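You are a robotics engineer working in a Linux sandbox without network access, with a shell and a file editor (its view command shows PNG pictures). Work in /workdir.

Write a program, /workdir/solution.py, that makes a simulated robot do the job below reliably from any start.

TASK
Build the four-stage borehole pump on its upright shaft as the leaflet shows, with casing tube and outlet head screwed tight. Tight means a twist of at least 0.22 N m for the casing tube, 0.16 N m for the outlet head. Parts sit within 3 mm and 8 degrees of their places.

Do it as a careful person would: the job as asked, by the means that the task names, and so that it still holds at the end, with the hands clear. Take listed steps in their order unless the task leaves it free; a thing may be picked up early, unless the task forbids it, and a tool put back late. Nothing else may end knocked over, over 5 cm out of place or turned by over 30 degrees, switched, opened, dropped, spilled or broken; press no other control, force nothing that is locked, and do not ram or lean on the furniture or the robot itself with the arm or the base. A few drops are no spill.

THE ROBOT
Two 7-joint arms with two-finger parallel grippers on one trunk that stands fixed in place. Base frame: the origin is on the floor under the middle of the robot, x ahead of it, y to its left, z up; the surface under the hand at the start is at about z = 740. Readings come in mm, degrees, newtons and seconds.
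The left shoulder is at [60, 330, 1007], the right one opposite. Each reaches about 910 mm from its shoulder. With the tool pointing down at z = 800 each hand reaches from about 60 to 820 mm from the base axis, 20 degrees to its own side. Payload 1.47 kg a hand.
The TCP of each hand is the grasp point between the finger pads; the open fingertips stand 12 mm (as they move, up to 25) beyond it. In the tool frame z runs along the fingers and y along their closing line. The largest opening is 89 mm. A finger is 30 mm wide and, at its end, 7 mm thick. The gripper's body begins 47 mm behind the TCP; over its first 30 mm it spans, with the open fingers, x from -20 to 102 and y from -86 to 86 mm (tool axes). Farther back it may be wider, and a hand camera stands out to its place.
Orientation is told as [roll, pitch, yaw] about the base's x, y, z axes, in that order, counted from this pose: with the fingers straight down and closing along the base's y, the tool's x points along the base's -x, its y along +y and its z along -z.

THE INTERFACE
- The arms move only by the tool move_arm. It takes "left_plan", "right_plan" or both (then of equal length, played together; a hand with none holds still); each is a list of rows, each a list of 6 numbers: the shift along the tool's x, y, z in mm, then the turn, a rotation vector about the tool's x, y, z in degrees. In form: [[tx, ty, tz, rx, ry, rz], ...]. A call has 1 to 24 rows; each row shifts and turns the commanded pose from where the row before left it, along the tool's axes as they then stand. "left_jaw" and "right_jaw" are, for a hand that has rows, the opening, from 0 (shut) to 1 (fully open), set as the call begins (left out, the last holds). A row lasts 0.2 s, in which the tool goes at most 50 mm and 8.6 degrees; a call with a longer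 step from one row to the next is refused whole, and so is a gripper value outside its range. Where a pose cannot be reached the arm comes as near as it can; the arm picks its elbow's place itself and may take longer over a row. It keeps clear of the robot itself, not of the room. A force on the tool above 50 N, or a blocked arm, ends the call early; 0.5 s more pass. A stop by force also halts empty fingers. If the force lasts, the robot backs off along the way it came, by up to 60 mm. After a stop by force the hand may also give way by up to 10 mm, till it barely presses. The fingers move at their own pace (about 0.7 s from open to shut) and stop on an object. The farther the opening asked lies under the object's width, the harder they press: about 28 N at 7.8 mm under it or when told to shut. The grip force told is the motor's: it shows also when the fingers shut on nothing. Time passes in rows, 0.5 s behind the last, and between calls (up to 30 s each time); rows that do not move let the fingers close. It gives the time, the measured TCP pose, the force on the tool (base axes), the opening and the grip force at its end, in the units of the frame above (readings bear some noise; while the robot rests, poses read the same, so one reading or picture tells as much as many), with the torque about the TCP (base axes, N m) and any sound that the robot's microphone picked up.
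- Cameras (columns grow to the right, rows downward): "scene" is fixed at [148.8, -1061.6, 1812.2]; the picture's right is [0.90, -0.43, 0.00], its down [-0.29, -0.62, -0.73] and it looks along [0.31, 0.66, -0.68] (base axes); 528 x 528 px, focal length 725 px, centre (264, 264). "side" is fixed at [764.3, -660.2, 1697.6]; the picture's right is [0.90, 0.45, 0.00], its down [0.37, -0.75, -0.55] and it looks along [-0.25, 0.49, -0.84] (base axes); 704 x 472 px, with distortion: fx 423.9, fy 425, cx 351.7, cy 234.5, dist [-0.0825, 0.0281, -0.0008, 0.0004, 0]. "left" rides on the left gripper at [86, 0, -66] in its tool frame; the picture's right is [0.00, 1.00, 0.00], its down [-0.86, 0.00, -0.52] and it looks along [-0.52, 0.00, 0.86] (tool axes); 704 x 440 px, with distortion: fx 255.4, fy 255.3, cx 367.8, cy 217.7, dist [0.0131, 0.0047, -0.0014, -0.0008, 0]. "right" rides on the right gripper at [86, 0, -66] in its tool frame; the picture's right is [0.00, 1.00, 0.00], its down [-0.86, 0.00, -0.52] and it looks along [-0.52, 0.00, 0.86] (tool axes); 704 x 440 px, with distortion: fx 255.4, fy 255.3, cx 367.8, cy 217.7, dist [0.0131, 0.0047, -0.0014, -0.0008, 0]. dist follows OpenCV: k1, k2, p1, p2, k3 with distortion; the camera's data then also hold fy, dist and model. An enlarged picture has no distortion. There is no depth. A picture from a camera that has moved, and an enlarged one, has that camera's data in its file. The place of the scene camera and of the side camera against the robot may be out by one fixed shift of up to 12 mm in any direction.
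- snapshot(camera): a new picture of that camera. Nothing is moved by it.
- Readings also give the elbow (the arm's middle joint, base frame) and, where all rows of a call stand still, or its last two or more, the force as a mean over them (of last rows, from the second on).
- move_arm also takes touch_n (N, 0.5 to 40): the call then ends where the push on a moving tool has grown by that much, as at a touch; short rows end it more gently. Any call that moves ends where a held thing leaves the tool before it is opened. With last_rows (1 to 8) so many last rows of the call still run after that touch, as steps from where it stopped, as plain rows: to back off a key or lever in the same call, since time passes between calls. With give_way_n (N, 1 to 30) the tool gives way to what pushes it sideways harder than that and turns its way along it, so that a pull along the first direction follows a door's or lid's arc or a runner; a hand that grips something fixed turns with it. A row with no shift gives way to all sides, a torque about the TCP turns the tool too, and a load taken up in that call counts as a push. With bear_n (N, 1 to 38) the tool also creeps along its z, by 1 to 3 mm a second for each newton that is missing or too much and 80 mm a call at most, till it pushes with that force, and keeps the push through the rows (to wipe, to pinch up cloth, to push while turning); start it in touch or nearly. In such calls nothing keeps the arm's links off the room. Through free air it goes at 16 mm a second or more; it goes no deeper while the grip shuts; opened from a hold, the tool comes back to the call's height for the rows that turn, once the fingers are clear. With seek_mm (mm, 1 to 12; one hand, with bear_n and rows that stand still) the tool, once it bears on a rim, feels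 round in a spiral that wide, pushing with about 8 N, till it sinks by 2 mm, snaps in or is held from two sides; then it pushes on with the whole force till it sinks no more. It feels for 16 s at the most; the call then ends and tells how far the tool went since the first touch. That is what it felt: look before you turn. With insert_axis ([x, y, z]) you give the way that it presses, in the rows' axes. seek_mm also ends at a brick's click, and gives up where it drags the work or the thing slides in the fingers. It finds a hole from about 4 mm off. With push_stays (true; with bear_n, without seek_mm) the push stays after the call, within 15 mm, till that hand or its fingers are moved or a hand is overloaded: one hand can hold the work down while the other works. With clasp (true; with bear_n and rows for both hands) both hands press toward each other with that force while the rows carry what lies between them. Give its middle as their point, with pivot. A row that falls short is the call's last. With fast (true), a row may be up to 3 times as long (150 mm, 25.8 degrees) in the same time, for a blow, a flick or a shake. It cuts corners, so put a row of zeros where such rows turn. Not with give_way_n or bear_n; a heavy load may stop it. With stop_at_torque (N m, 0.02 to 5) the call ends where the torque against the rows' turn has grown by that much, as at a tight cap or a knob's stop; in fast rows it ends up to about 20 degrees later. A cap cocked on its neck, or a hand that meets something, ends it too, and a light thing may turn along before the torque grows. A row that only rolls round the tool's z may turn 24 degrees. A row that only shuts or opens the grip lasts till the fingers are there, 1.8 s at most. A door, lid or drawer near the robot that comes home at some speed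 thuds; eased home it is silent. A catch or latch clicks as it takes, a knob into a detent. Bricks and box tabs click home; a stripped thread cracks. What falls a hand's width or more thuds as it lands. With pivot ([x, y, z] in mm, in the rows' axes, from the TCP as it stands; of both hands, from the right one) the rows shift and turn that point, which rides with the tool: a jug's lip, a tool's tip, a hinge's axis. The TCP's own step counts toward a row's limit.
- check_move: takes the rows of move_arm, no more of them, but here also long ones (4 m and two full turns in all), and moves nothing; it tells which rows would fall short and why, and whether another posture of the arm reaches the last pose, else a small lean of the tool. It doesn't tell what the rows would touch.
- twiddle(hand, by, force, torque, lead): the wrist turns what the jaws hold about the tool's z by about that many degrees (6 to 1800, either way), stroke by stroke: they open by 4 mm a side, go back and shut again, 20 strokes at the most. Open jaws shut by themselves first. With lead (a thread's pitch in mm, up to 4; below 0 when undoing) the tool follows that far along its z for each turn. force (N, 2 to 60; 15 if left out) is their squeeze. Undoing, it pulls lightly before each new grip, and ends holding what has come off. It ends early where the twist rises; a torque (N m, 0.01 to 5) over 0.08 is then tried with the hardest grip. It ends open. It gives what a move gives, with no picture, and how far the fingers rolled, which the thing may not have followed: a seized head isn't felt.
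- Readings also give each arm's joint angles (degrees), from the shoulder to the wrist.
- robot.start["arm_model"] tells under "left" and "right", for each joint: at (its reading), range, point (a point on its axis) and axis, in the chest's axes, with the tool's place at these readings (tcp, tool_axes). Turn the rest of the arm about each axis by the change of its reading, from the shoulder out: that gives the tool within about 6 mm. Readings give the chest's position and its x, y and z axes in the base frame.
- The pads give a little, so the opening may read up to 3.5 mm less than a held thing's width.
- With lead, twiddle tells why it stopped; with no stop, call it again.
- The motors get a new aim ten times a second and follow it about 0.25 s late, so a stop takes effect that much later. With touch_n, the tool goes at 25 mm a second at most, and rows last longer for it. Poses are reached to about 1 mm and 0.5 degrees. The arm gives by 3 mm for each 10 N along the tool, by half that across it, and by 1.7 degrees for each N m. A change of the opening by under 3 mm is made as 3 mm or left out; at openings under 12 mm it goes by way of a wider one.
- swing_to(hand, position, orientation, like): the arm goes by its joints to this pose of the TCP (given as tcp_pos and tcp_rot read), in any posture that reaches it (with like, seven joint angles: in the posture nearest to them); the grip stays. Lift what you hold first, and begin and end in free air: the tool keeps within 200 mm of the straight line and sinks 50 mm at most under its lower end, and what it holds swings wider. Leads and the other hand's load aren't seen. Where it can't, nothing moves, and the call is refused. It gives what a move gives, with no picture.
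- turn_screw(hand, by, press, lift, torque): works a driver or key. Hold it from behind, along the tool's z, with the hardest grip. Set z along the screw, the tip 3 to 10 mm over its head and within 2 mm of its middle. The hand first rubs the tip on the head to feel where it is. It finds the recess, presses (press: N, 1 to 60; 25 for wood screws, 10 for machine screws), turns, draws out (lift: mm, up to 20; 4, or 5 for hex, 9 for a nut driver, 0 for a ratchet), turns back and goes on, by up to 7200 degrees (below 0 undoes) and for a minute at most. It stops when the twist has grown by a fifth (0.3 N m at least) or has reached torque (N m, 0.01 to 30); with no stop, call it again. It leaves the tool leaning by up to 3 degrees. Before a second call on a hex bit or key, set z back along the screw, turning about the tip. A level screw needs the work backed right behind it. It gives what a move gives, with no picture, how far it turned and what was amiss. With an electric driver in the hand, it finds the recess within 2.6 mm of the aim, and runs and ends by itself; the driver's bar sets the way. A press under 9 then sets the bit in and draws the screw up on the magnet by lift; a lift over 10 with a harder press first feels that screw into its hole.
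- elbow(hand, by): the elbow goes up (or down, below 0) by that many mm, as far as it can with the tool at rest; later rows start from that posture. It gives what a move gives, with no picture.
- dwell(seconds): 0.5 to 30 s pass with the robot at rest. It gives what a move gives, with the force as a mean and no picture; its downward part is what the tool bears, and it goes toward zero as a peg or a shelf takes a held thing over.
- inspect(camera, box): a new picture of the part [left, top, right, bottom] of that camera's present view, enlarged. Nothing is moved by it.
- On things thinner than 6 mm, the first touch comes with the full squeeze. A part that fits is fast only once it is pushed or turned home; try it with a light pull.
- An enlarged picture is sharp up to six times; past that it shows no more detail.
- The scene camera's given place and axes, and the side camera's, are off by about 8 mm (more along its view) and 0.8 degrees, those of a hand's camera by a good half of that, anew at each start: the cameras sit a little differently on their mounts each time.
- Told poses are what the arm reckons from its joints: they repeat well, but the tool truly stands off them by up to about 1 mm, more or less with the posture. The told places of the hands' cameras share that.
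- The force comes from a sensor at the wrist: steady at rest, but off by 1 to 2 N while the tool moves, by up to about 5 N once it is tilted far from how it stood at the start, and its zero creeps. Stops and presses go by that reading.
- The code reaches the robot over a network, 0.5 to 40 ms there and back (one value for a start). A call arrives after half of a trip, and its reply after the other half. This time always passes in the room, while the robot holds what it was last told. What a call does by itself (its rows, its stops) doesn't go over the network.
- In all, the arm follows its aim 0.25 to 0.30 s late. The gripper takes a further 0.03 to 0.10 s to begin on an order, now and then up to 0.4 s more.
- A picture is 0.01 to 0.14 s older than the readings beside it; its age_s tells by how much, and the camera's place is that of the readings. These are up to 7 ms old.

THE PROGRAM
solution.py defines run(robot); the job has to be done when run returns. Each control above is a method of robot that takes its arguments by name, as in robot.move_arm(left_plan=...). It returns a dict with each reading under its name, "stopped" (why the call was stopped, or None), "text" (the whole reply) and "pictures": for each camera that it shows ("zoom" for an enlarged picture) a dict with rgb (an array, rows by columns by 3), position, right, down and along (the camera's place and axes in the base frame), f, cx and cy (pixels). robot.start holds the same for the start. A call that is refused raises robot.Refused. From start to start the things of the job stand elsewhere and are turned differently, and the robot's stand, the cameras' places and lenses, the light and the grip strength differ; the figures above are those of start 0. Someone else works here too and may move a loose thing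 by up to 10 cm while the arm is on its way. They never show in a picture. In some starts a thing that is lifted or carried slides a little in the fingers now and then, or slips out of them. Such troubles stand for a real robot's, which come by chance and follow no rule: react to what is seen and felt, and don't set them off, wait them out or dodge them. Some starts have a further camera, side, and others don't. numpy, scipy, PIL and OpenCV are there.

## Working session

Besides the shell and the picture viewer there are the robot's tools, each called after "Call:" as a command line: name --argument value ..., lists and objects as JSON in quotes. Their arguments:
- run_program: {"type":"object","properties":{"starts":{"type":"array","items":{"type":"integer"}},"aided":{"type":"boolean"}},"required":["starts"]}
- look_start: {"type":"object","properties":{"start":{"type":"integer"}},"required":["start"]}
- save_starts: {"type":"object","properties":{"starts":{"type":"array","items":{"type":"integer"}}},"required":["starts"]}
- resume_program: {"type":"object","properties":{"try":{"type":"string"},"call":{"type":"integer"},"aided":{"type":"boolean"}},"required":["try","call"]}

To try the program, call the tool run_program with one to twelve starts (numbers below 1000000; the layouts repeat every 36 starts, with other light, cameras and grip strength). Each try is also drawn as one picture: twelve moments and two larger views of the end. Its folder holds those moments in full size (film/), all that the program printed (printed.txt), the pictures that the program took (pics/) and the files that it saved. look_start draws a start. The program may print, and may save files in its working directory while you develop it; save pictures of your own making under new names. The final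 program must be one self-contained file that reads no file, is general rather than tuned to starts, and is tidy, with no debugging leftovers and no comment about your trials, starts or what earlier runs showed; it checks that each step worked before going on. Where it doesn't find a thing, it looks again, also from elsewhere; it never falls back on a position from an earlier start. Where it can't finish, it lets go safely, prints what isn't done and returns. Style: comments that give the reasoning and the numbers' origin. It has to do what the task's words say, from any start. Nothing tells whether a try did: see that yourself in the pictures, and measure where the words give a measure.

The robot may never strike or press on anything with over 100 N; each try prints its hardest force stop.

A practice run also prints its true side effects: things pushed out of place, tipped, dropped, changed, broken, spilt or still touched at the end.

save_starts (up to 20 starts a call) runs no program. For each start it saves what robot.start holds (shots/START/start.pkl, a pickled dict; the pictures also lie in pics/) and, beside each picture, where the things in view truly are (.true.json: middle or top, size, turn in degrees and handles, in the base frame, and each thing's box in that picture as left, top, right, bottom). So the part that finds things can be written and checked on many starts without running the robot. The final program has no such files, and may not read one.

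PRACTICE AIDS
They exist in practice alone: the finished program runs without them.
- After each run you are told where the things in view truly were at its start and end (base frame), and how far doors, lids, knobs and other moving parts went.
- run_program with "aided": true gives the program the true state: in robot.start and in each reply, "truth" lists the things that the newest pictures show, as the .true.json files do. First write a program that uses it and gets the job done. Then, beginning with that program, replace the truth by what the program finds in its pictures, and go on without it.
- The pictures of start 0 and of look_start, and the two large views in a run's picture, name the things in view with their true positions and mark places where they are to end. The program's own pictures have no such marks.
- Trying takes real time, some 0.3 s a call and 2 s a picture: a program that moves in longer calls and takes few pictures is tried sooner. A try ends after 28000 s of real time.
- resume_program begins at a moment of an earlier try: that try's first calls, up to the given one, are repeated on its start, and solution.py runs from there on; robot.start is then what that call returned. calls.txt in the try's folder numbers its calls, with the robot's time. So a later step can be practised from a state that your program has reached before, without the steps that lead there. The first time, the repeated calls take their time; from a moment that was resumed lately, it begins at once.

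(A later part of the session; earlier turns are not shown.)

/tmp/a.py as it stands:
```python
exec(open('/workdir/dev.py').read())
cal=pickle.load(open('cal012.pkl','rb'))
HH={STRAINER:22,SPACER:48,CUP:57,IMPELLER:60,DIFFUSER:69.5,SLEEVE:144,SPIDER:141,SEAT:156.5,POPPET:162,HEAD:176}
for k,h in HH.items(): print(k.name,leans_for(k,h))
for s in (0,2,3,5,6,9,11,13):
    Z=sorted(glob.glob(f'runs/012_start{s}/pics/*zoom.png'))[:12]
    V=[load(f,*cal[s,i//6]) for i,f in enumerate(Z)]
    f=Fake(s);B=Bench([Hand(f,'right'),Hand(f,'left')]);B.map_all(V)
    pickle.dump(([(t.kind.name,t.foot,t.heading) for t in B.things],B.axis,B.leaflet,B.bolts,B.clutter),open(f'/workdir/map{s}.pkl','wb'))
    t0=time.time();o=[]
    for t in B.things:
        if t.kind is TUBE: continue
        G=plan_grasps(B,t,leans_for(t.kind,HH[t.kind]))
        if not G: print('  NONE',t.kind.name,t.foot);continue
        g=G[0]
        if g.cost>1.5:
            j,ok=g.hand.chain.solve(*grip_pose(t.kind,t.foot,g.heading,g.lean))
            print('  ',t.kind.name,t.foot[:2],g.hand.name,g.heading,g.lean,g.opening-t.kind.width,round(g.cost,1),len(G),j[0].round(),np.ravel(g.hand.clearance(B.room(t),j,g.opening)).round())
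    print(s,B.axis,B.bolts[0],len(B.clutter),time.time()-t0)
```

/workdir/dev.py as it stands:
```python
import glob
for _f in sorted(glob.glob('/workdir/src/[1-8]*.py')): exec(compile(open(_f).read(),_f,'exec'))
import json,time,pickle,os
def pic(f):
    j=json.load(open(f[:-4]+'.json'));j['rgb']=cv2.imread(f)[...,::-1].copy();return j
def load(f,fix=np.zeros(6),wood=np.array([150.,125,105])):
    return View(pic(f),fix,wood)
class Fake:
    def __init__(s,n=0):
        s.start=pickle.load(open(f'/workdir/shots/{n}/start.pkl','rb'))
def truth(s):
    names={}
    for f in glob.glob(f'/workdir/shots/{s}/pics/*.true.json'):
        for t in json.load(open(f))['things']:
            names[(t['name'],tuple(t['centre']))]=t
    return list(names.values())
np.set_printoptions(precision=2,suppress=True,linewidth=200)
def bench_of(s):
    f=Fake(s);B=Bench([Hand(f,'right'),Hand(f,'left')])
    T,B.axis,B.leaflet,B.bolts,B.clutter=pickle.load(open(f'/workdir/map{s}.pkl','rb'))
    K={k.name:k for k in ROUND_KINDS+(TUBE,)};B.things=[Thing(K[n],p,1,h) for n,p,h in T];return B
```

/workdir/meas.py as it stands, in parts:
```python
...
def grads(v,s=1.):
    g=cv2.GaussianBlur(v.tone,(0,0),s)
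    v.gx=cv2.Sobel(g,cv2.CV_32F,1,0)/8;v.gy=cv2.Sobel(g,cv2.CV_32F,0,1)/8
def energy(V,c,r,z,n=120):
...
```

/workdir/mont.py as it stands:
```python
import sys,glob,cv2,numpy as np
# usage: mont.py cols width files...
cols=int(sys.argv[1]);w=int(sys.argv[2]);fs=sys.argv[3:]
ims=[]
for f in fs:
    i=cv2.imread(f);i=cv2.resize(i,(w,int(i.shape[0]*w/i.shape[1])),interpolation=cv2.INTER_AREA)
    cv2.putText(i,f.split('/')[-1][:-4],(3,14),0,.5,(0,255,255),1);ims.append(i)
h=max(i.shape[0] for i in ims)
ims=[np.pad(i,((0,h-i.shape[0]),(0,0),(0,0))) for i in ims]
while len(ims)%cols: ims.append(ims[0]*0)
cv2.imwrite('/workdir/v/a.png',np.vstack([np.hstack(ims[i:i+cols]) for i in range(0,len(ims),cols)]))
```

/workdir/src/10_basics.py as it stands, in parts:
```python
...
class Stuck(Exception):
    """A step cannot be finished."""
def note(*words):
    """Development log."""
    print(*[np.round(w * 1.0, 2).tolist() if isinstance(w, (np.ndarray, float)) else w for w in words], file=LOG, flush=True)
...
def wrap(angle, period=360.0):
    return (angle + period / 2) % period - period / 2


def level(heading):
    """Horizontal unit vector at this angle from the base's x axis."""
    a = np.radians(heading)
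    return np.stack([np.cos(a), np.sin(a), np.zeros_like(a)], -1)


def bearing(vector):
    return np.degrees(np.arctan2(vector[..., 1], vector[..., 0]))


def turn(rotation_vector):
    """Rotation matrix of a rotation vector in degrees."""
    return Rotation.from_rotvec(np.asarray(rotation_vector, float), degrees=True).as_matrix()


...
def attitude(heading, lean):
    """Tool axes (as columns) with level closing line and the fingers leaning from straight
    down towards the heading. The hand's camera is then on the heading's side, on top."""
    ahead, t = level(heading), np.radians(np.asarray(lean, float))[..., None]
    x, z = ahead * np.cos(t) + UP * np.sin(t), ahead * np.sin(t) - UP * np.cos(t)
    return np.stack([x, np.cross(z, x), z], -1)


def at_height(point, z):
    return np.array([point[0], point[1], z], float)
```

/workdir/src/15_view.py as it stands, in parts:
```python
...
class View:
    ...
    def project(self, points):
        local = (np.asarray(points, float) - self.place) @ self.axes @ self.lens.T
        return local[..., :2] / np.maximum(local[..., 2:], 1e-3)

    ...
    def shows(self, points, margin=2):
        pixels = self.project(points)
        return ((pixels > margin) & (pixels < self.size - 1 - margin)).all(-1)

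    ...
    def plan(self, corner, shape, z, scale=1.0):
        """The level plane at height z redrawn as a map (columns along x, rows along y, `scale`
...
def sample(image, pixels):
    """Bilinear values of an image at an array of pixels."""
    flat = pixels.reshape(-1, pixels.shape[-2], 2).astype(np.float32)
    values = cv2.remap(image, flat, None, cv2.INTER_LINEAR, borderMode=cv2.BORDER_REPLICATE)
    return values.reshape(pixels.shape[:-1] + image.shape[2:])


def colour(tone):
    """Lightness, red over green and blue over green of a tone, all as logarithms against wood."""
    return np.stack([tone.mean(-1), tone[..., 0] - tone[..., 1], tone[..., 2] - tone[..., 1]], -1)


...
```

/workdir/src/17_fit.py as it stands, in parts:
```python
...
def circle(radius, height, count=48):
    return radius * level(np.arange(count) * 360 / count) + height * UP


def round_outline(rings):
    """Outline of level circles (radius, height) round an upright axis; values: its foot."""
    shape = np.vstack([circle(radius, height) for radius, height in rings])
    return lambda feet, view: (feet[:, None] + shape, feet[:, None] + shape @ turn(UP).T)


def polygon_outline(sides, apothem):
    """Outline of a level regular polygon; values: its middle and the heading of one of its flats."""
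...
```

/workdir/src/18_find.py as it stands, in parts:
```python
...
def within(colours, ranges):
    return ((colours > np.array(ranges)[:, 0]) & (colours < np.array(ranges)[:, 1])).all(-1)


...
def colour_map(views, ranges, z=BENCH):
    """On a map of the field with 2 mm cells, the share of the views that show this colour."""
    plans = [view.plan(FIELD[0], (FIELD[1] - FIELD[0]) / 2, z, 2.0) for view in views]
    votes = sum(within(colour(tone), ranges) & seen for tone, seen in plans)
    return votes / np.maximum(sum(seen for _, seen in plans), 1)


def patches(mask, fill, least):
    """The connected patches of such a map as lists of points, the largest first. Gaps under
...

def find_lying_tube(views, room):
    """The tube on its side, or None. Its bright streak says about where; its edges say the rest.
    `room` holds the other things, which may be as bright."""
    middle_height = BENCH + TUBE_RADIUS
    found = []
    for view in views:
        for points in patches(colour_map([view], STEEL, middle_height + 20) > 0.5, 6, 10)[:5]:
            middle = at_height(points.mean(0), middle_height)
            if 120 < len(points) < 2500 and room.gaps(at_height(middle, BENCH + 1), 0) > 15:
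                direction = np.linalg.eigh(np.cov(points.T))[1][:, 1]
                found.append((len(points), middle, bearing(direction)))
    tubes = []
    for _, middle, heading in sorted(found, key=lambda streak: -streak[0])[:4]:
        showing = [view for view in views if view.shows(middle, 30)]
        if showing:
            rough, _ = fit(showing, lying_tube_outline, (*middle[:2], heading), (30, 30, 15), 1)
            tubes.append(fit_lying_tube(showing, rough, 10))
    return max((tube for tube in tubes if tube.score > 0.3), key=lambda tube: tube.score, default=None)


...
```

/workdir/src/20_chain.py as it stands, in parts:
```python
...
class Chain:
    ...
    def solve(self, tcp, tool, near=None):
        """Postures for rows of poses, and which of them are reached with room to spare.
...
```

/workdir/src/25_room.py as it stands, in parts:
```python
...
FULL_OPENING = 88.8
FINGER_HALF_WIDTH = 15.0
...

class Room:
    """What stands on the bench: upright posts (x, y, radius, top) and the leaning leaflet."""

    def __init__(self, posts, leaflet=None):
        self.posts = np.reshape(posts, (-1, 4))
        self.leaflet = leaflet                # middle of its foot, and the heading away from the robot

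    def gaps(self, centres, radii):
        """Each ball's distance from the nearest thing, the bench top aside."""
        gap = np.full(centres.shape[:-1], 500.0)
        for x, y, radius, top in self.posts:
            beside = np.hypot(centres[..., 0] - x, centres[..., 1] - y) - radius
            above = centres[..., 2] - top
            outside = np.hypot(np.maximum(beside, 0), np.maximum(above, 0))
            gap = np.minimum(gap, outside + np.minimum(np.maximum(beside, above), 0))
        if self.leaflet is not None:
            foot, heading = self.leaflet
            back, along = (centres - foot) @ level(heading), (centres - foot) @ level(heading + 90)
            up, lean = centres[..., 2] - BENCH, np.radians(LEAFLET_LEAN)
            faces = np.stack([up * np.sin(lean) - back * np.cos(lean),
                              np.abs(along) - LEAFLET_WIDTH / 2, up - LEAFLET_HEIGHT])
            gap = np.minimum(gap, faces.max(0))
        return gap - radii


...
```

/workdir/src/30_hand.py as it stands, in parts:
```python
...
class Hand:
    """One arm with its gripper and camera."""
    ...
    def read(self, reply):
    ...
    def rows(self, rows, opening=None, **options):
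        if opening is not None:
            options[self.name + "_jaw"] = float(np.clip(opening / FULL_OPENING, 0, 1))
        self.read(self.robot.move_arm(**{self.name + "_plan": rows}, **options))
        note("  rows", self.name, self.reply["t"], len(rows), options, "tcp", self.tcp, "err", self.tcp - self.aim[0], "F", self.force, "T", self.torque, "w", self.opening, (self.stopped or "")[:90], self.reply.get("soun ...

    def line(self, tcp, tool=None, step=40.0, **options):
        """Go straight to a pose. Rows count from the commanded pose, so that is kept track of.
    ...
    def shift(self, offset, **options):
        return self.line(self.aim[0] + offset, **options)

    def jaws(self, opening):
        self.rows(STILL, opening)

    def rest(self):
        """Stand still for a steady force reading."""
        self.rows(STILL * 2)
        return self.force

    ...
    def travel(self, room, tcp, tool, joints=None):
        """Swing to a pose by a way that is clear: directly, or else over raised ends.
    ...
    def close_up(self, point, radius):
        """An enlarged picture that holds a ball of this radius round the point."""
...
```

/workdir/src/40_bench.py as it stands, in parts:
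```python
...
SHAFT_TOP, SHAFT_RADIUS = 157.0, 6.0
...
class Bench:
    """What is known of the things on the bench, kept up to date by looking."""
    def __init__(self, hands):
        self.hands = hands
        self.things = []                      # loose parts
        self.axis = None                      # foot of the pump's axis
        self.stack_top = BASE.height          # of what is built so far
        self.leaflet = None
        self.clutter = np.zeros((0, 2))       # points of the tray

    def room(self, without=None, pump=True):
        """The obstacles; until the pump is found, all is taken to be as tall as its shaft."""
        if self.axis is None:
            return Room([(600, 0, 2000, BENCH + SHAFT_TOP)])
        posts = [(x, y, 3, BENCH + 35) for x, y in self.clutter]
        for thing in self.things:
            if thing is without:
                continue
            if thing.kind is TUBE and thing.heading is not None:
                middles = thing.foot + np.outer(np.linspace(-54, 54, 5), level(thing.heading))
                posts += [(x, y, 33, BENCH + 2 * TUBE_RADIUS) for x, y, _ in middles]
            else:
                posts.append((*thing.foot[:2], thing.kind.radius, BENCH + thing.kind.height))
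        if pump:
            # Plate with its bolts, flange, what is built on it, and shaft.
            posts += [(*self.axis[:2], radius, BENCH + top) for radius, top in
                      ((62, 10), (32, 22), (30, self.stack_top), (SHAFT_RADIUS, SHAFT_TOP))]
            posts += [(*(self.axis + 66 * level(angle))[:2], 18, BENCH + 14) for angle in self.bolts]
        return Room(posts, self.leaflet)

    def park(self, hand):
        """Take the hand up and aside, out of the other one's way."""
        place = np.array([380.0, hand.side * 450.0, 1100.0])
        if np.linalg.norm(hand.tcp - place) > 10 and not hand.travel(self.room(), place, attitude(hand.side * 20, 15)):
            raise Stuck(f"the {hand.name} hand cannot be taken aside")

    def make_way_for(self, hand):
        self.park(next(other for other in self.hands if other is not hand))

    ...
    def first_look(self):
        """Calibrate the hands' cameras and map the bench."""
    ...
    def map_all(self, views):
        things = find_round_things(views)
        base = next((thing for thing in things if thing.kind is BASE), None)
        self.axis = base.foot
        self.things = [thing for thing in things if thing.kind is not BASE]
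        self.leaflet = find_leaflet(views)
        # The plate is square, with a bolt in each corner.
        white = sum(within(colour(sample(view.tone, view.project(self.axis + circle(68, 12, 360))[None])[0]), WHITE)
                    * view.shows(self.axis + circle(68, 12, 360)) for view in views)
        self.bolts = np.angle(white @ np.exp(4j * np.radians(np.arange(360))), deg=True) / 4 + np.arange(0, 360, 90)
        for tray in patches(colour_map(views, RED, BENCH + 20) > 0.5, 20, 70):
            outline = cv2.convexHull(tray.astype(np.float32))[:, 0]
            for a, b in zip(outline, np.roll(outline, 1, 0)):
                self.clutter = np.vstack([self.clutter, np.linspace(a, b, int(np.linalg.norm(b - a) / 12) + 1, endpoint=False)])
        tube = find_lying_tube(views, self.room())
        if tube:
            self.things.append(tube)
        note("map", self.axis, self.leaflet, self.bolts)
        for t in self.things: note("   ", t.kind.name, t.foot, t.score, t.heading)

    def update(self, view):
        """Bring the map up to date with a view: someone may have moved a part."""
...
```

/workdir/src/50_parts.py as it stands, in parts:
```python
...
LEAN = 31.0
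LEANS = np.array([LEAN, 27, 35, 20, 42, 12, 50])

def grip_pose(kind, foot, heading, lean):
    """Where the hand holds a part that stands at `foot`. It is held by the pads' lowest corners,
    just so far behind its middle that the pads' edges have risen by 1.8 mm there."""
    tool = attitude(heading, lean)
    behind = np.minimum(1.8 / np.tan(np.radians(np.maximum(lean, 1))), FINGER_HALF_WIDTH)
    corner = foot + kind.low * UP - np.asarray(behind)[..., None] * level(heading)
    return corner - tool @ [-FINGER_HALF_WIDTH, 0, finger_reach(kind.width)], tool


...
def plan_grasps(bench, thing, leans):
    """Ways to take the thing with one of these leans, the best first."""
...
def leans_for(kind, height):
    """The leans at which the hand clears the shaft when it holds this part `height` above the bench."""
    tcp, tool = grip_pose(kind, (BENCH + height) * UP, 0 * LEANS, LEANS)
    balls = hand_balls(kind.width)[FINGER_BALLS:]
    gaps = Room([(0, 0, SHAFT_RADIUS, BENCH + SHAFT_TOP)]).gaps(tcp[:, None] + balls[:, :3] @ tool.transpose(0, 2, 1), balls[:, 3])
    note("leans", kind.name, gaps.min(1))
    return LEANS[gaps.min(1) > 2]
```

View /workdir/v/a.png

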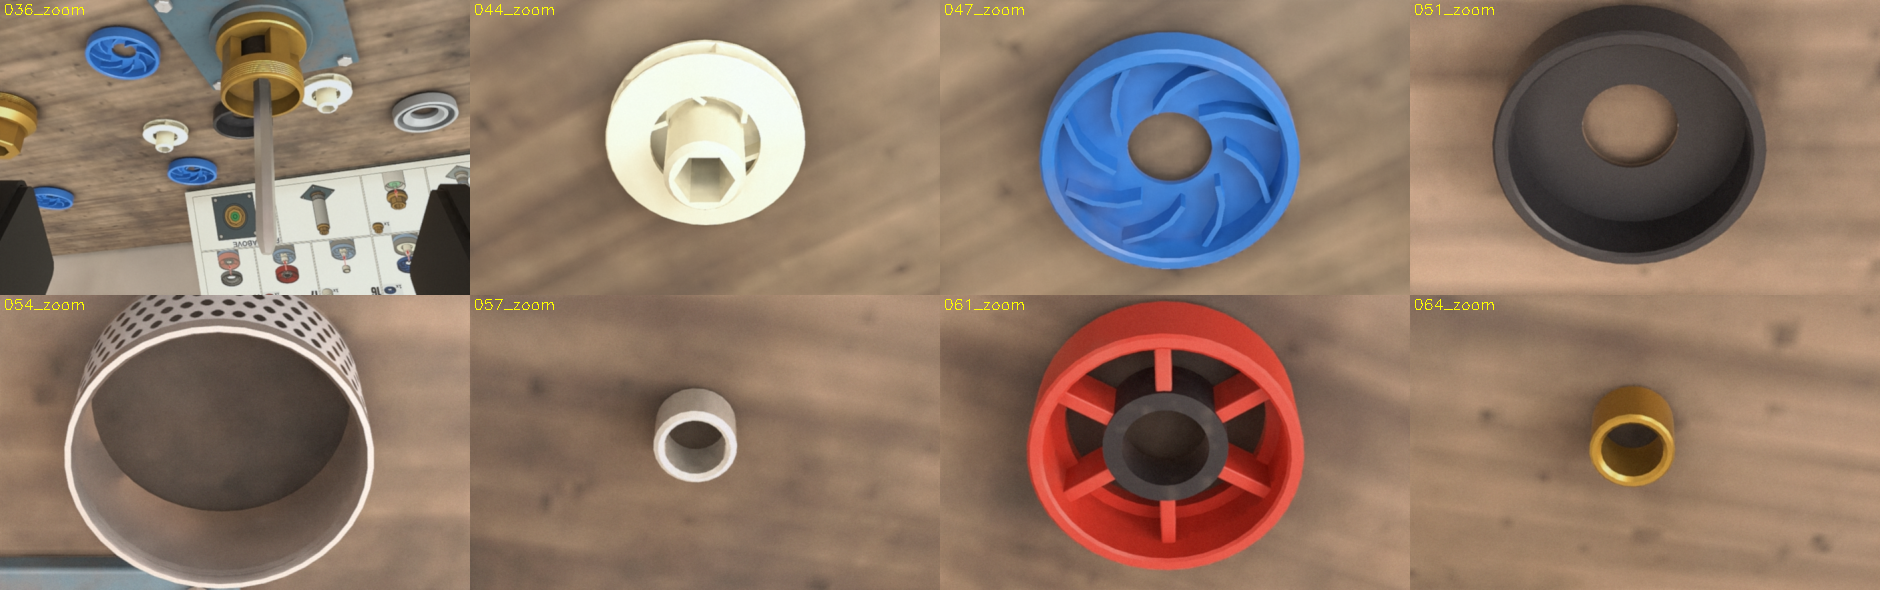

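```bash
cd /workdir; python - <<'E'
s=open('src/25_room.py').read()
a=s.index("class Room:");b=s.index("        if self.leaflet is not None:")
s=s[:a]+'''def block(foot, height, radius=0.0, length=0.0, width=0.0, heading=0.0):
    """An upright obstacle: a rectangle with `radius` added all round, or just a round post."""
    return np.array(foot[:2]), BENCH + height, radius, np.array([length, width]) / 2, turn(heading * UP)[:2, :2]


class Room:
    """What stands on the bench: blocks and the leaning leaflet."""

    def __init__(self, blocks, leaflet=None):
        self.blocks = blocks
        self.leaflet = leaflet                # middle of its foot, and the heading away from the robot

    def gaps(self, centres, radii):
        """Each ball's distance from the nearest thing, the bench top aside."""
        gap = np.full(centres.shape[:-1], 500.0)
        for middle, top, radius, half, axes in self.blocks:
            beside = np.linalg.norm(np.maximum(np.abs((centres[..., :2] - middle) @ axes) - half, 0), axis=-1) - radius
            above = centres[..., 2] - top
            outside = np.hypot(np.maximum(beside, 0), np.maximum(above, 0))
            gap = np.minimum(gap, outside + np.minimum(np.maximum(beside, above), 0))
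'''+s[b:]
open('src/25_room.py','w').write(s)

s=open('src/40_bench.py').read()
a=s.index("    def room(");b=s.index("    def park(")
s=s[:a]+'''    def room(self, without=None, pump=True):
        """The obstacles; until the pump is found, all is taken to be as tall as its shaft."""
        if self.axis is None:
            return Room([block((0, 0), SHAFT_TOP, 2000)])
        blocks = list(self.fixtures)
        for thing in self.things:
            if thing is without:
                continue
            if thing.heading is None:
                blocks.append(block(thing.foot, thing.kind.height, thing.kind.radius))
            else:
                blocks.append(block(thing.foot, 2 * TUBE_RADIUS, 0, TUBE_LENGTH, 2 * TUBE_RADIUS, thing.heading))
        if pump:
            blocks += [block(self.axis, 22, 35), block(self.axis, self.stack_top, 30),
                       block(self.axis, SHAFT_TOP, SHAFT_RADIUS)]
        return Room(blocks, self.leaflet)

'''+s[b:]
s=s.replace("        self.clutter = np.zeros((0, 2))       # points of the tray\n","        self.fixtures = []                    # blocks for the pump's plate and the tray\n")
a=s.index("        # The plate is square");b=s.index("        tube = find_lying_tube")
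s=s[:a]+'''        self.fixtures = find_plate(views, self.axis) + find_trays(views)
'''+s[b:]
s=s.replace('note("map", self.axis, self.leaflet, self.bolts)','note("map", self.axis, self.leaflet)')
open('src/40_bench.py','w').write(s)

s=open('src/18_find.py').read()
s=s.replace('''def find_lying_tube(''','''def find_plate(views, axis):
    """Blocks for the pump's square plate, which is turned as its four white bolts are."""
    ring = axis + circle(71, 8, 360)
    white = sum(within(colour(sample(view.tone, view.project(ring)[None])[0]), WHITE) * view.shows(ring) for view in views)
    diagonal = np.angle(white @ np.exp(4j * np.radians(np.arange(360))), deg=True) / 4
    return [block(axis, 5, 0, 120, 120, diagonal + 45)] + [
        block(axis + 71 * level(diagonal + quarter), 9, 6) for quarter in (0, 90, 180, 270)]


def find_trays(views):
    """Blocks for red things that are much larger than the spider."""
    boxes = [cv2.minAreaRect(points.astype(np.float32))
             for points in patches(colour_map(views, RED, BENCH + 20) > 0.5, 20, 70)]
    return [block(middle, 35, 3, *size, heading) for middle, size, heading in boxes]


def find_lying_tube(''')
open('src/18_find.py','w').write(s)

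s=open('src/50_parts.py').read()
s=s.replace("LEANS = np.array([LEAN, 27, 35, 20, 42, 12, 50])","LEANS = np.array([LEAN, 27, 35, 20, 42, 12, 50, 4])")
s=s.replace("behind = np.minimum(1.8 / np.tan(np.radians(np.maximum(lean, 1))), FINGER_HALF_WIDTH)","behind = 1.8 / np.tan(np.radians(np.maximum(lean, 22)))")
s=s.replace("just so far behind its middle that the pads' edges have risen by 1.8 mm there.","a few millimetres behind its middle, where the pads' edges have risen by 1.8 mm at most.")
s=s.replace("Room([(0, 0, SHAFT_RADIUS, BENCH + SHAFT_TOP)])","Room([block((0, 0), SHAFT_TOP, SHAFT_RADIUS)])").replace('    note("leans", kind.name, gaps.min(1))\n','')
open('src/50_parts.py','w').write(s)
s=open('dev.py').read()
s=s.replace("B.bolts,B.clutter","B.fixtures");open('dev.py','w').write(s)
s=open('/tmp/a.py').read()
s=s.replace("B.bolts,B.clutter","B.fixtures").replace("B.bolts[0],len(B.clutter)","len(B.fixtures)");open('/tmp/a.py','w').write(s)
E
python /tmp/a.py
cat > src/55_stack.py <<'E'


# ------------------------------------------------------------ stacking the parts

CARRY_HEIGHT = 945.0    # of the TCP: whatever it holds then clears the shaft
BORE_APOTHEM, TIP_APOTHEM = 5.2, 3.0

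# The leaflet's steps up to the poppet, with the height of each part's foot above the bench.
STEPS = [(STRAINER, 22.0), (SPACER, 48.0)]
for stage in range(4):
    STEPS += [(CUP, 57.0 + 21 * stage), (IMPELLER, 60.0 + 21 * stage), (DIFFUSER, 69.5 + 21 * stage)]
STEPS += [(SLEEVE, 144.0), (SPIDER, 141.0), (SEAT, 156.5), (POPPET, 162.0)]


class Builder:
    def __init__(self, robot):
        self.hands = [Hand(robot, "right"), Hand(robot, "left")]
        self.bench = Bench(self.hands)

    def take(self, kind, leans):
        bench = self.bench
        plans = [(plan_grasps(bench, thing, leans), thing) for thing in bench.things if thing.kind is kind]
        grasps, thing = min((plan for plan in plans if plan[0]), key=lambda plan: plan[0][0].cost)
        grasp = grasps[0]
        hand = grasp.hand
        note("TAKE", kind.name, thing.foot, hand.name, grasp.heading, grasp.lean, grasp.opening, grasp.cost)
        bench.make_way_for(hand)
        tcp, tool = grip_pose(kind, thing.foot, grasp.heading, grasp.lean)
        hand.jaws(FULL_OPENING)
        low = hand.chain.solve(tcp, tool)[0]
        assert hand.travel(bench.room(), at_height(tcp, CARRY_HEIGHT), tool, hand.chain.solve(at_height(tcp, CARRY_HEIGHT), tool, low)[0][0])
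        bench.update(hand.close_up(thing.foot, 110))
        tcp, tool = grip_pose(kind, thing.foot, grasp.heading, grasp.lean)
        hand.line(tcp + 45 * UP, opening=grasp.opening)
        assert hand.line(tcp, touch_n=5)
        view = hand.close_up(thing.foot + kind.height / 2 * UP, kind.radius + 10)
        foot, score = fit([view], round_outline(kind.rings), thing.foot, (4, 4, 0))
        note("  at grasp", foot - thing.foot, score, fit([view], round_outline(kind.rings), foot, (2, 2, 4)))
        assert score > 0.5
        if np.linalg.norm(foot - thing.foot) > 1:
            hand.line(grip_pose(kind, foot, grasp.heading, grasp.lean)[0])
        hand.jaws(0)
        assert abs(hand.opening - kind.width) < 2
        hand.held = (foot - hand.tcp) @ hand.tool * [1, 0, 1]
        hand.load = np.array([[*(hand.held + kind.height / 2 * UP @ tool), np.hypot(kind.radius, kind.height / 2)]])
        bench.things.remove(thing)
        assert hand.line(at_height(hand.aim[0], CARRY_HEIGHT))
        return grasp

    def look_at_held(self, hand, kind):
        foot = hand.tcp + hand.tool @ hand.held
        view = hand.close_up(foot + kind.height / 2 * UP, kind.radius + 10)
        seen, score = fit([view], round_outline(kind.rings), foot, (3, 3, 3))
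        hand.held = (seen - hand.tcp) @ hand.tool
        note("  held", seen - foot, score, hand.held)
        if kind is IMPELLER:
            (*xyz, flats), score = fit([view], polygon_outline(6, BORE_APOTHEM), (*(seen + 21 * UP), 0), (1, 1, 0, 30))
            note("  bore", np.array(xyz) - seen, flats, score)
            return flats

    def look_at_tip(self, hand):
        tip = self.bench.axis + SHAFT_TOP * UP
        view = hand.close_up(tip, 15)
        (*tip, flats), score = fit([view], polygon_outline(6, TIP_APOTHEM), (*tip, 0), (3, 3, 0, 30))
        note("  tip", hand.name, np.array(tip), flats, score)
        return at_height(tip, BENCH), flats

    def put(self, grasp, kind, height):
        hand, bench = grasp.hand, self.bench
        heading = bearing(bench.axis - hand.chain.shoulder)
        if kind is IMPELLER:
            heading += wrap(self.flats - self.look_at_held(hand, kind) + grasp.heading - heading, 60)
        tool = attitude(heading, grasp.lean)
        hover = bench.axis + (SHAFT_TOP + 15) * UP - 45 * level(heading)
        assert hand.travel(bench.room(), hover - tool @ hand.held, tool)
        bore = self.look_at_held(hand, kind)
        axis, self.flats = self.look_at_tip(hand)
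        if kind is IMPELLER:
            tool = turn(wrap(self.flats - bore, 60) * UP) @ hand.tool
        home = axis + height * UP - tool @ hand.held
        hand.line(home + (SHAFT_TOP + 6 - height) * UP, tool)
        for z in sorted({SHAFT_TOP - 10, SHAFT_TOP - 30, height + 15, height + 5, height - 3}, reverse=True):
            if z < height - 3 or z > SHAFT_TOP:
                continue
            done = hand.line(home + (z - height) * UP, touch_n=6)
            hand.rest()
            note("  down", z, hand.tcp + hand.tool @ hand.held - axis, hand.force)
            if not done:
                break
        reached = (hand.tcp + hand.tool @ hand.held - axis)[2]
        note("PUT", kind.name, height, reached)
        if reached > height + 4:
            hand.close_up(axis + reached * UP, 45)
            raise Stuck(kind.name)
        hand.jaws(kind.width + 8)
        hand.load = np.zeros((0, 4))
        bench.stack_top = max(bench.stack_top, height + kind.height)
        hand.line(at_height(hand.aim[0], CARRY_HEIGHT))
        hand.shift(-36 * level(heading), opening=FULL_OPENING)
        view = hand.close_up(axis + (height + kind.height) * UP, 40)
        seen, score = fit([view], round_outline(kind.rings), axis + height * UP, (3, 3, 4))
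        note("  placed", seen - axis, score)
E
cat > solution.py <<'E'
exec(open('/workdir/dev.py').read())
def run(robot):
    b=Builder(robot)
    b.bench.first_look()
    for kind,height in STEPS[:2]:
        b.put(b.take(kind,leans_for(kind,height)),kind,height)
E
```

```text
strainer ring [31. 35.]
thrust spacer [31. 27. 35. 42. 50.]
stage cup [31. 27. 35. 42. 50.]
stage impeller [31. 27. 35. 42. 50.]
stage diffuser [31. 27. 35. 42. 50.]
bearing sleeve [31. 27. 35. 20. 42. 12. 50.  4.]
bearing spider [31. 27. 35. 20. 42. 12. 50.  4.]
valve seat [31. 27. 35. 20. 42. 12. 50.  4.]
poppet [31. 27. 35. 20. 42. 12. 50.  4.]
outlet head [31. 27. 35. 20. 42. 12. 50.  4.]
0 [565.5  -59.01 740.  ] 6 3.08708119392395
   bearing sleeve [636.01 112.51] left 0.0 4.0 16 18.0 21 [22. 41. -1. 93. -1. 42. 22.] [ 5.  8. 59.]
2 [565.    91.85 740.  ] 6 3.224339485168457
   thrust spacer [496.    78.21] right 0.0 42.0 16.0 4.9 130 [102.  52. -53. 122.   3.   2.  66.] [  5.  24. 111.]
3 [565.    90.92 740.  ] 6 3.1342456340789795
5 [565.5   38.14 740.  ] 6 3.0580854415893555
6 [565.5  -59.64 740.  ] 6 3.1922268867492676
9 [564.   -60.17 740.  ] 6 3.136977195739746
11 [614.77  38.8  740.  ] 6 2.9509830474853516
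   bearing sleeve [638.73 -28.7 ] right 7.5 4.0 16 10.9 58 [28. 48. -1. 81. -1. 47. 21.] [ 5. 11. 61.]
13 [565.   -11.06 740.  ] 6 3.281247615814209
```

Call:
run_program --starts '[0]'

```text
start 0: the program crashed; ended at 75 s after 47 calls; force stops 0; side effects: bore strainer is still touched; picture: runs/013_start0/film.png
truly, at the start (base frame, mm): strainer ring middle [465.0, -4.0, 753.0], turned -54.0 degrees; thrust spacer middle [765.0, 145.0, 746.0], turned -2.0 degrees; stage cup middle [673.0, -111.0, 748.0], turned 96.0 degrees; stage impeller middle [682.0, -193.0, 750.0], turned 100.0 degrees; stage diffuser middle [410.0, -97.0, 746.0], turned 165.0 degrees; stage cup middle [636.0, 167.0, 748.0], turned -103.0 degrees; stage impeller middle [660.0, -33.0, 750.0], turned 37.0 degrees; stage diffuser middle [787.0, -406.0, 746.0], turned -4.0 degrees; stage cup middle [337.0, 139.0, 748.0], turned 57.0 degrees; stage impeller middle [500.0, -272.0, 750.0], turned 70.0 degrees; stage diffuser middle [770.0, -204.0, 746.0], turned 54.0 degrees; stage cup middle [665.0, 263.0, 748.0], turned -99.0 degrees; stage impeller middle [367.0, -234.0, 750.0], turned 150.0 degrees; stage diffuser middle [554.0, -164.0, 746.0], turned -37.0 degrees; bearing sleeve middle [457.0, 83.0, 745.0], turned -76.0 degrees; bearing spider middle [718.0, 349.0, 749.0], turned -159.0 degrees
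truly, at the end (base frame, mm): strainer ring middle [564.0, -60.0, 815.0], turned -53.0 degrees; thrust spacer middle [765.0, 145.0, 746.0], turned -2.0 degrees; stage cup middle [673.0, -111.0, 748.0], turned 96.0 degrees; stage impeller middle [682.0, -193.0, 750.0], turned 100.0 degrees; stage diffuser middle [410.0, -97.0, 746.0], turned 165.0 degrees; stage cup middle [636.0, 167.0, 748.0], turned -103.0 degrees; stage impeller middle [660.0, -33.0, 750.0], turned 37.0 degrees; stage diffuser middle [787.0, -406.0, 746.0], turned -4.0 degrees; stage cup middle [337.0, 139.0, 748.0], turned 57.0 degrees; stage impeller middle [500.0, -272.0, 750.0], turned 70.0 degrees; stage diffuser middle [770.0, -204.0, 746.0], turned 54.0 degrees; stage cup middle [665.0, 263.0, 748.0], turned -99.0 degrees; stage impeller middle [367.0, -234.0, 750.0], turned 150.0 degrees; stage diffuser middle [554.0, -164.0, 746.0], turned -37.0 degrees; bearing sleeve middle [457.0, 83.0, 745.0], turned -76.0 degrees; bearing spider middle [718.0, 349.0, 749.0], turned -159.0 degrees
Traceback (most recent call last):
  File "solution.py", line 6, in run
    b.put(b.take(kind,leans_for(kind,height)),kind,height)
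    ~~~~~^^^^^^^^^^^^^^^^^^^^^^^^^^^^^^^^^^^^^^^^^^^^^^^^^
  File "/workdir/src/55_stack.py", line 94, in put
    raise Stuck(kind.name)
<run_path>.Stuck: strainer ring
```

```bash
cd /workdir; sed -n '/TAKE/,$p' runs/013_start0/log.txt | cut -c1-230; python mont.py 3 620 $(ls runs/013_start0/pics/*zoom.png | tail -5) && echo ok
```

```text
TAKE strainer ring [466.5, -5.27, 740.0] left -37.5 31.0 75 0.0
  rows left 55.1 1 {'left_jaw': 1.0} tcp [369.4, 171.6, 1042.9] err [-0.01, -0.45, 0.05] F [0.0, -0.2, 0.1] T [0.03, 0.01, 0.0] w 88.8  
  swing left 56.8 tcp [465.5, -4.9, 944.7] j [39.0, -3.0, 1.0, 138.0, -4.0, 15.0, 6.0] dj 3.22 w 88.8  
  picture left [466.5, -5.27, 740.0] 110
  rows left 58.6 4 {'left_jaw': 0.8445945945945946} tcp [464.5, -3.7, 820.8] err [0.34, 0.33, -0.28] F [-0.2, 0.1, -0.1] T [0.0, -0.02, -0.01] w 74.7  
  rows left 60.9 2 {'touch_n': 5} tcp [464.1, -4.1, 776.1] err [-0.06, -0.07, 0.02] F [-0.1, 0.1, 0.6] T [0.02, 0.04, -0.01] w 74.7  
  picture left [465.09, -4.74, 753.0] 39.5
  at grasp [0.3, -0.74, 0.0] 0.85 (array([465.48,  -5.56, 740.44]), np.float64(0.8607141420081358))
  rows left 62.7 1 {'left_jaw': 0.0} tcp [464.1, -4.2, 776.1] err [-0.06, -0.17, 0.02] F [0.0, 0.1, 0.2] T [0.01, 0.04, -0.02] w 58.8  
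  rows left 64.3 5 {} tcp [463.1, -3.7, 944.5] err [-1.06, 0.33, -0.5] F [0.0, 0.2, -0.7] T [-0.02, -0.02, -0.01] w 58.8  
  swing left 65.3 tcp [529.4, -31.3, 948.2] j [34.0, 8.0, 3.0, 124.0, -2.0, 18.0, 1.0] dj 3.4 w 58.8  
  picture left [530.86, -32.35, 925.1] 39.5
  held [-0.15, -0.74, 0.44] 0.79 [-16.48, 0.68, 31.69]
  picture left [566.5, -59.79, 897.0] 15
  tip left [566.24, -60.61, 897.0] -30.0 0.43
  rows left 66.5 2 {} tcp [565.5, -58.9, 938.9] err [0.59, -0.17, 0.25] F [-0.2, -0.2, -0.2] T [0.03, -0.02, 0.02] w 58.8  
  rows left 67.7 1 {'touch_n': 6} tcp [564.8, -59.1, 922.6] err [-0.11, -0.37, -0.05] F [0.0, -0.1, -0.2] T [0.03, 0.01, 0.0] w 58.8  
  rows left 68.7 2 {} tcp [564.9, -59.2, 923.1] err [-0.01, -0.47, 0.45] F [-0.1, 0.0, 0.0] T [0.03, 0.0, 0.01] w 58.8  
  down 147.0 [-0.03, -0.39, 147.44] [-0.1, 0.0, 0.0]
  rows left 70.0 1 {'touch_n': 6} tcp [564.7, -59.0, 902.5] err [-0.21, -0.27, -0.15] F [-0.3, -0.2, 0.2] T [0.04, -0.01, 0.02] w 58.8  
  rows left 71.0 2 {} tcp [564.9, -59.0, 902.9] err [-0.01, -0.27, 0.25] F [-0.3, 0.3, -0.3] T [-0.03, -0.03, -0.01] w 58.8  
  down 127.0 [-0.03, -0.19, 127.24] [-0.3, 0.3, -0.3]
  rows left 74.4 3 {'touch_n': 6} tcp [564.7, -59.1, 844.3] err [0.0, 0.0, 0.0] F [-0.2, -0.3, 0.5] T [0.03, -0.02, 0.0] w 58.8 stopped in row 3 (left hand): the force on the tool changed by as much as was asked; the c 
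  rows left 75.4 2 {} tcp [564.7, -59.1, 844.3] err [0.0, 0.0, 0.0] F [-0.1, -0.5, 0.2] T [0.07, 0.0, 0.01] w 58.8  
  down 37.0 [-0.11, -0.44, 68.66] [-0.1, -0.5, 0.2]
PUT strainer ring 22.0 68.66
  picture left [566.24, -60.61, 808.66] 45
ok
```

View /workdir/v/a.png

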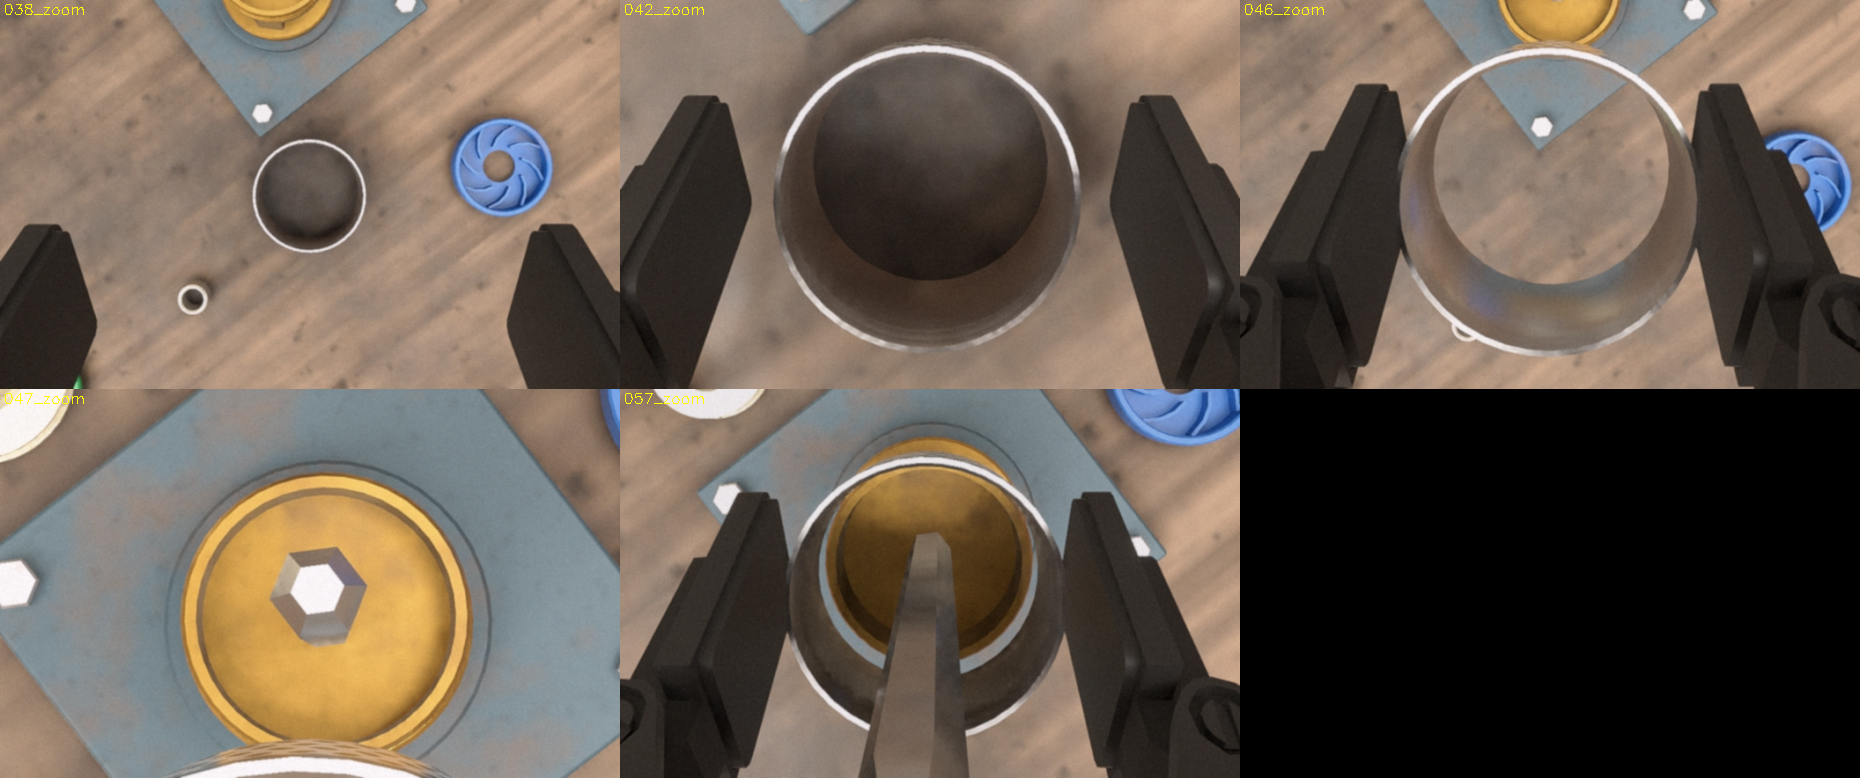

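```bash
cd /workdir; tail -6 runs/013_start0/calls.txt | cut -c1-600; grep calibrated runs/013_start0/log.txt; ls runs/013_start0; cat > /tmp/b.py <<'E'
exec(open('/workdir/meas.py').read())
import re
def calib(d):
    o={}
    for l in open(d+'/log.txt'):
        if l.startswith('calibrated'):
            a=re.findall(r'\[.*?\]',l);o[l.split()[1]]=(np.array(eval(a[0])),np.array(eval(a[1])))
    return o
d='runs/013_start0';c=calib(d)
v=load(d+'/pics/057_zoom.png',*c['left'])
print(fit([v],round_outline(STRAINER.rings),(566,-61,805),(4,4,8)))
print(fit([v],round_outline(BASE.rings),(566,-61,740),(4,4,0)))
v=load(d+'/pics/047_zoom.png',*c['left'])
for a in (2.4,2.5,2.6,2.7,2.8,4.6,4.7,4.8,4.9,5): print(a,fit([v],polygon_outline(6,a),(566.2,-60.6,897-(a>4)*4,0),(2,2,0,30)))
grads(v);E=energy([v],(566.2,-60.6),np.arange(20,38,.1),np.full(180,800.));print([(round(20+i/10,1),round(float(E[i]),2)) for i in range(1,179) if E[i]>max(E[i-1],E[i+1]) and E[i]>.15])
for r in ((24,60),(26,60)): print(fit([v],round_outline([r]),(566,-61,740),(4,4,3)))
E
python /tmp/b.py; python - <<'E'
s=open('/tmp/b.py').read();a=s.index('import re');b=s.index("d='runs")
open('/workdir/dev.py','a').write(s[a:b])
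E
```

```text
42 68.7 s move_arm
43 70.0 s move_arm
44 71.0 s move_arm
45 74.4 s move_arm
46 75.4 s move_arm
47 75.4 s inspect
calibrated right [0.7, -0.92, -7.08, -0.02, -0.17, -0.48] 0.23 [147.0, 129.0, 109.0]
calibrated left [3.05, 1.57, 1.64, -0.02, -0.03, -0.01] 0.24 [171.0, 146.0, 125.0]
calls.txt
film
film.png
log.txt
pics
printed.txt
solution.py
(array([565.65, -60.85, 802.14]), np.float64(0.7176004032087456))
(array([566.3, -61.3, 740. ]), np.float64(0.7455372370534117))
2.4 (array([566.13, -61.34, 897.  , -30.37]), np.float64(0.5018884378643593))
2.5 (array([566.22, -61.04, 897.  ,  30.37]), np.float64(0.884418256306455))
2.6 (array([566.22, -61.04, 897.  ,  30.37]), np.float64(0.9458425242202787))
2.7 (array([566.22, -61.04, 897.  ,  30.  ]), np.float64(0.9519325041325148))
2.8 (array([566.22, -61.04, 897.  , -29.63]), np.float64(0.9173123026426814))
4.6 (array([566.47, -60.9 , 893.  , -30.  ]), np.float64(0.5103111185510213))
4.7 (array([566.35, -60.97, 893.  , -30.  ]), np.float64(0.6111982415152122))
4.8 (array([566.13, -61.  , 893.  , -30.  ]), np.float64(0.7902278582068967))
4.9 (array([566.05, -60.97, 893.  , -29.63]), np.float64(0.8511575570392028))
5 (array([566.03, -60.95, 893.  , -29.63]), np.float64(0.8669019293584135))
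[(22.7, 0.27), (23.9, 0.4), (26.2, 0.42), (26.8, 0.33), (28.5, 0.18), (29.1, 0.2), (30.5, 0.15)]
(array([566.2 , -60.8 , 741.56]), np.float64(0.8472694003178812))
(array([566.4 , -60.6 , 743.74]), np.float64(0.8869124077727127))
```

```bash
cd /workdir; sed -i 's/(self.stopped or "")\[:90\], self.reply.get("sound", ""))/(self.stopped or "")[:330], self.reply.get("sound", ""))/' src/30_hand.py
python - <<'E'
s=open('src/55_stack.py').read()
s=s.replace("5.2, 3.0","5.2, 2.65")
s=s.replace("for z in sorted({SHAFT_TOP - 10, SHAFT_TOP - 30, height + 15, height + 5, height - 3}, reverse=True):","for z in sorted({SHAFT_TOP - 10, SHAFT_TOP - 30, 110, 90, 80, 72, 66, 62, 58, 54, height + 15, height + 5, height - 3}, reverse=True):")
s=s.replace('''            if not done:
                break''','''            self.look_at_held(hand, kind)
            if not done:
                note(hand.reply["text"])
                break''').replace("foot, (3, 3, 3))","foot, (3, 3, 9))")
open('src/55_stack.py','w').write(s)
E
```

```text
(no output)
```

Call:
run_program --starts '[0]'

```text
start 0: the program crashed; ended at 84 s after 65 calls; force stops 0; side effects: bore strainer is still touched; picture: runs/014_start0/film.png
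truly, at the start (base frame, mm): strainer ring middle [465.0, -4.0, 753.0], turned -54.0 degrees; thrust spacer middle [765.0, 145.0, 746.0], turned -2.0 degrees; stage cup middle [673.0, -111.0, 748.0], turned 96.0 degrees; stage impeller middle [682.0, -193.0, 750.0], turned 100.0 degrees; stage diffuser middle [410.0, -97.0, 746.0], turned 165.0 degrees; stage cup middle [636.0, 167.0, 748.0], turned -103.0 degrees; stage impeller middle [660.0, -33.0, 750.0], turned 37.0 degrees; stage diffuser middle [787.0, -406.0, 746.0], turned -4.0 degrees; stage cup middle [337.0, 139.0, 748.0], turned 57.0 degrees; stage impeller middle [500.0, -272.0, 750.0], turned 70.0 degrees; stage diffuser middle [770.0, -204.0, 746.0], turned 54.0 degrees; stage cup middle [665.0, 263.0, 748.0], turned -99.0 degrees; stage impeller middle [367.0, -234.0, 750.0], turned 150.0 degrees; stage diffuser middle [554.0, -164.0, 746.0], turned -37.0 degrees; bearing sleeve middle [457.0, 83.0, 745.0], turned -76.0 degrees; bearing spider middle [718.0, 349.0, 749.0], turned -159.0 degrees
truly, at the end (base frame, mm): strainer ring middle [565.0, -60.0, 822.0], turned -54.0 degrees; thrust spacer middle [765.0, 145.0, 746.0], turned -2.0 degrees; stage cup middle [673.0, -111.0, 748.0], turned 96.0 degrees; stage impeller middle [682.0, -193.0, 750.0], turned 100.0 degrees; stage diffuser middle [410.0, -97.0, 746.0], turned 165.0 degrees; stage cup middle [636.0, 167.0, 748.0], turned -103.0 degrees; stage impeller middle [660.0, -33.0, 750.0], turned 37.0 degrees; stage diffuser middle [787.0, -406.0, 746.0], turned -4.0 degrees; stage cup middle [337.0, 139.0, 748.0], turned 57.0 degrees; stage impeller middle [500.0, -272.0, 750.0], turned 70.0 degrees; stage diffuser middle [770.0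, -204.0, 746.0], turned 54.0 degrees; stage cup middle [665.0, 263.0, 748.0], turned -99.0 degrees; stage impeller middle [367.0, -234.0, 750.0], turned 150.0 degrees; stage diffuser middle [554.0, -164.0, 746.0], turned -37.0 degrees; bearing sleeve middle [457.0, 83.0, 745.0], turned -76.0 degrees; bearing spider middle [718.0, 349.0, 749.0], turned -159.0 degrees
Traceback (most recent call last):
  File "solution.py", line 6, in run
    b.put(b.take(kind,leans_for(kind,height)),kind,height)
    ~~~~~^^^^^^^^^^^^^^^^^^^^^^^^^^^^^^^^^^^^^^^^^^^^^^^^^
  File "/workdir/src/55_stack.py", line 96, in put
    raise Stuck(kind.name)
<run_path>.Stuck: strainer ring
```

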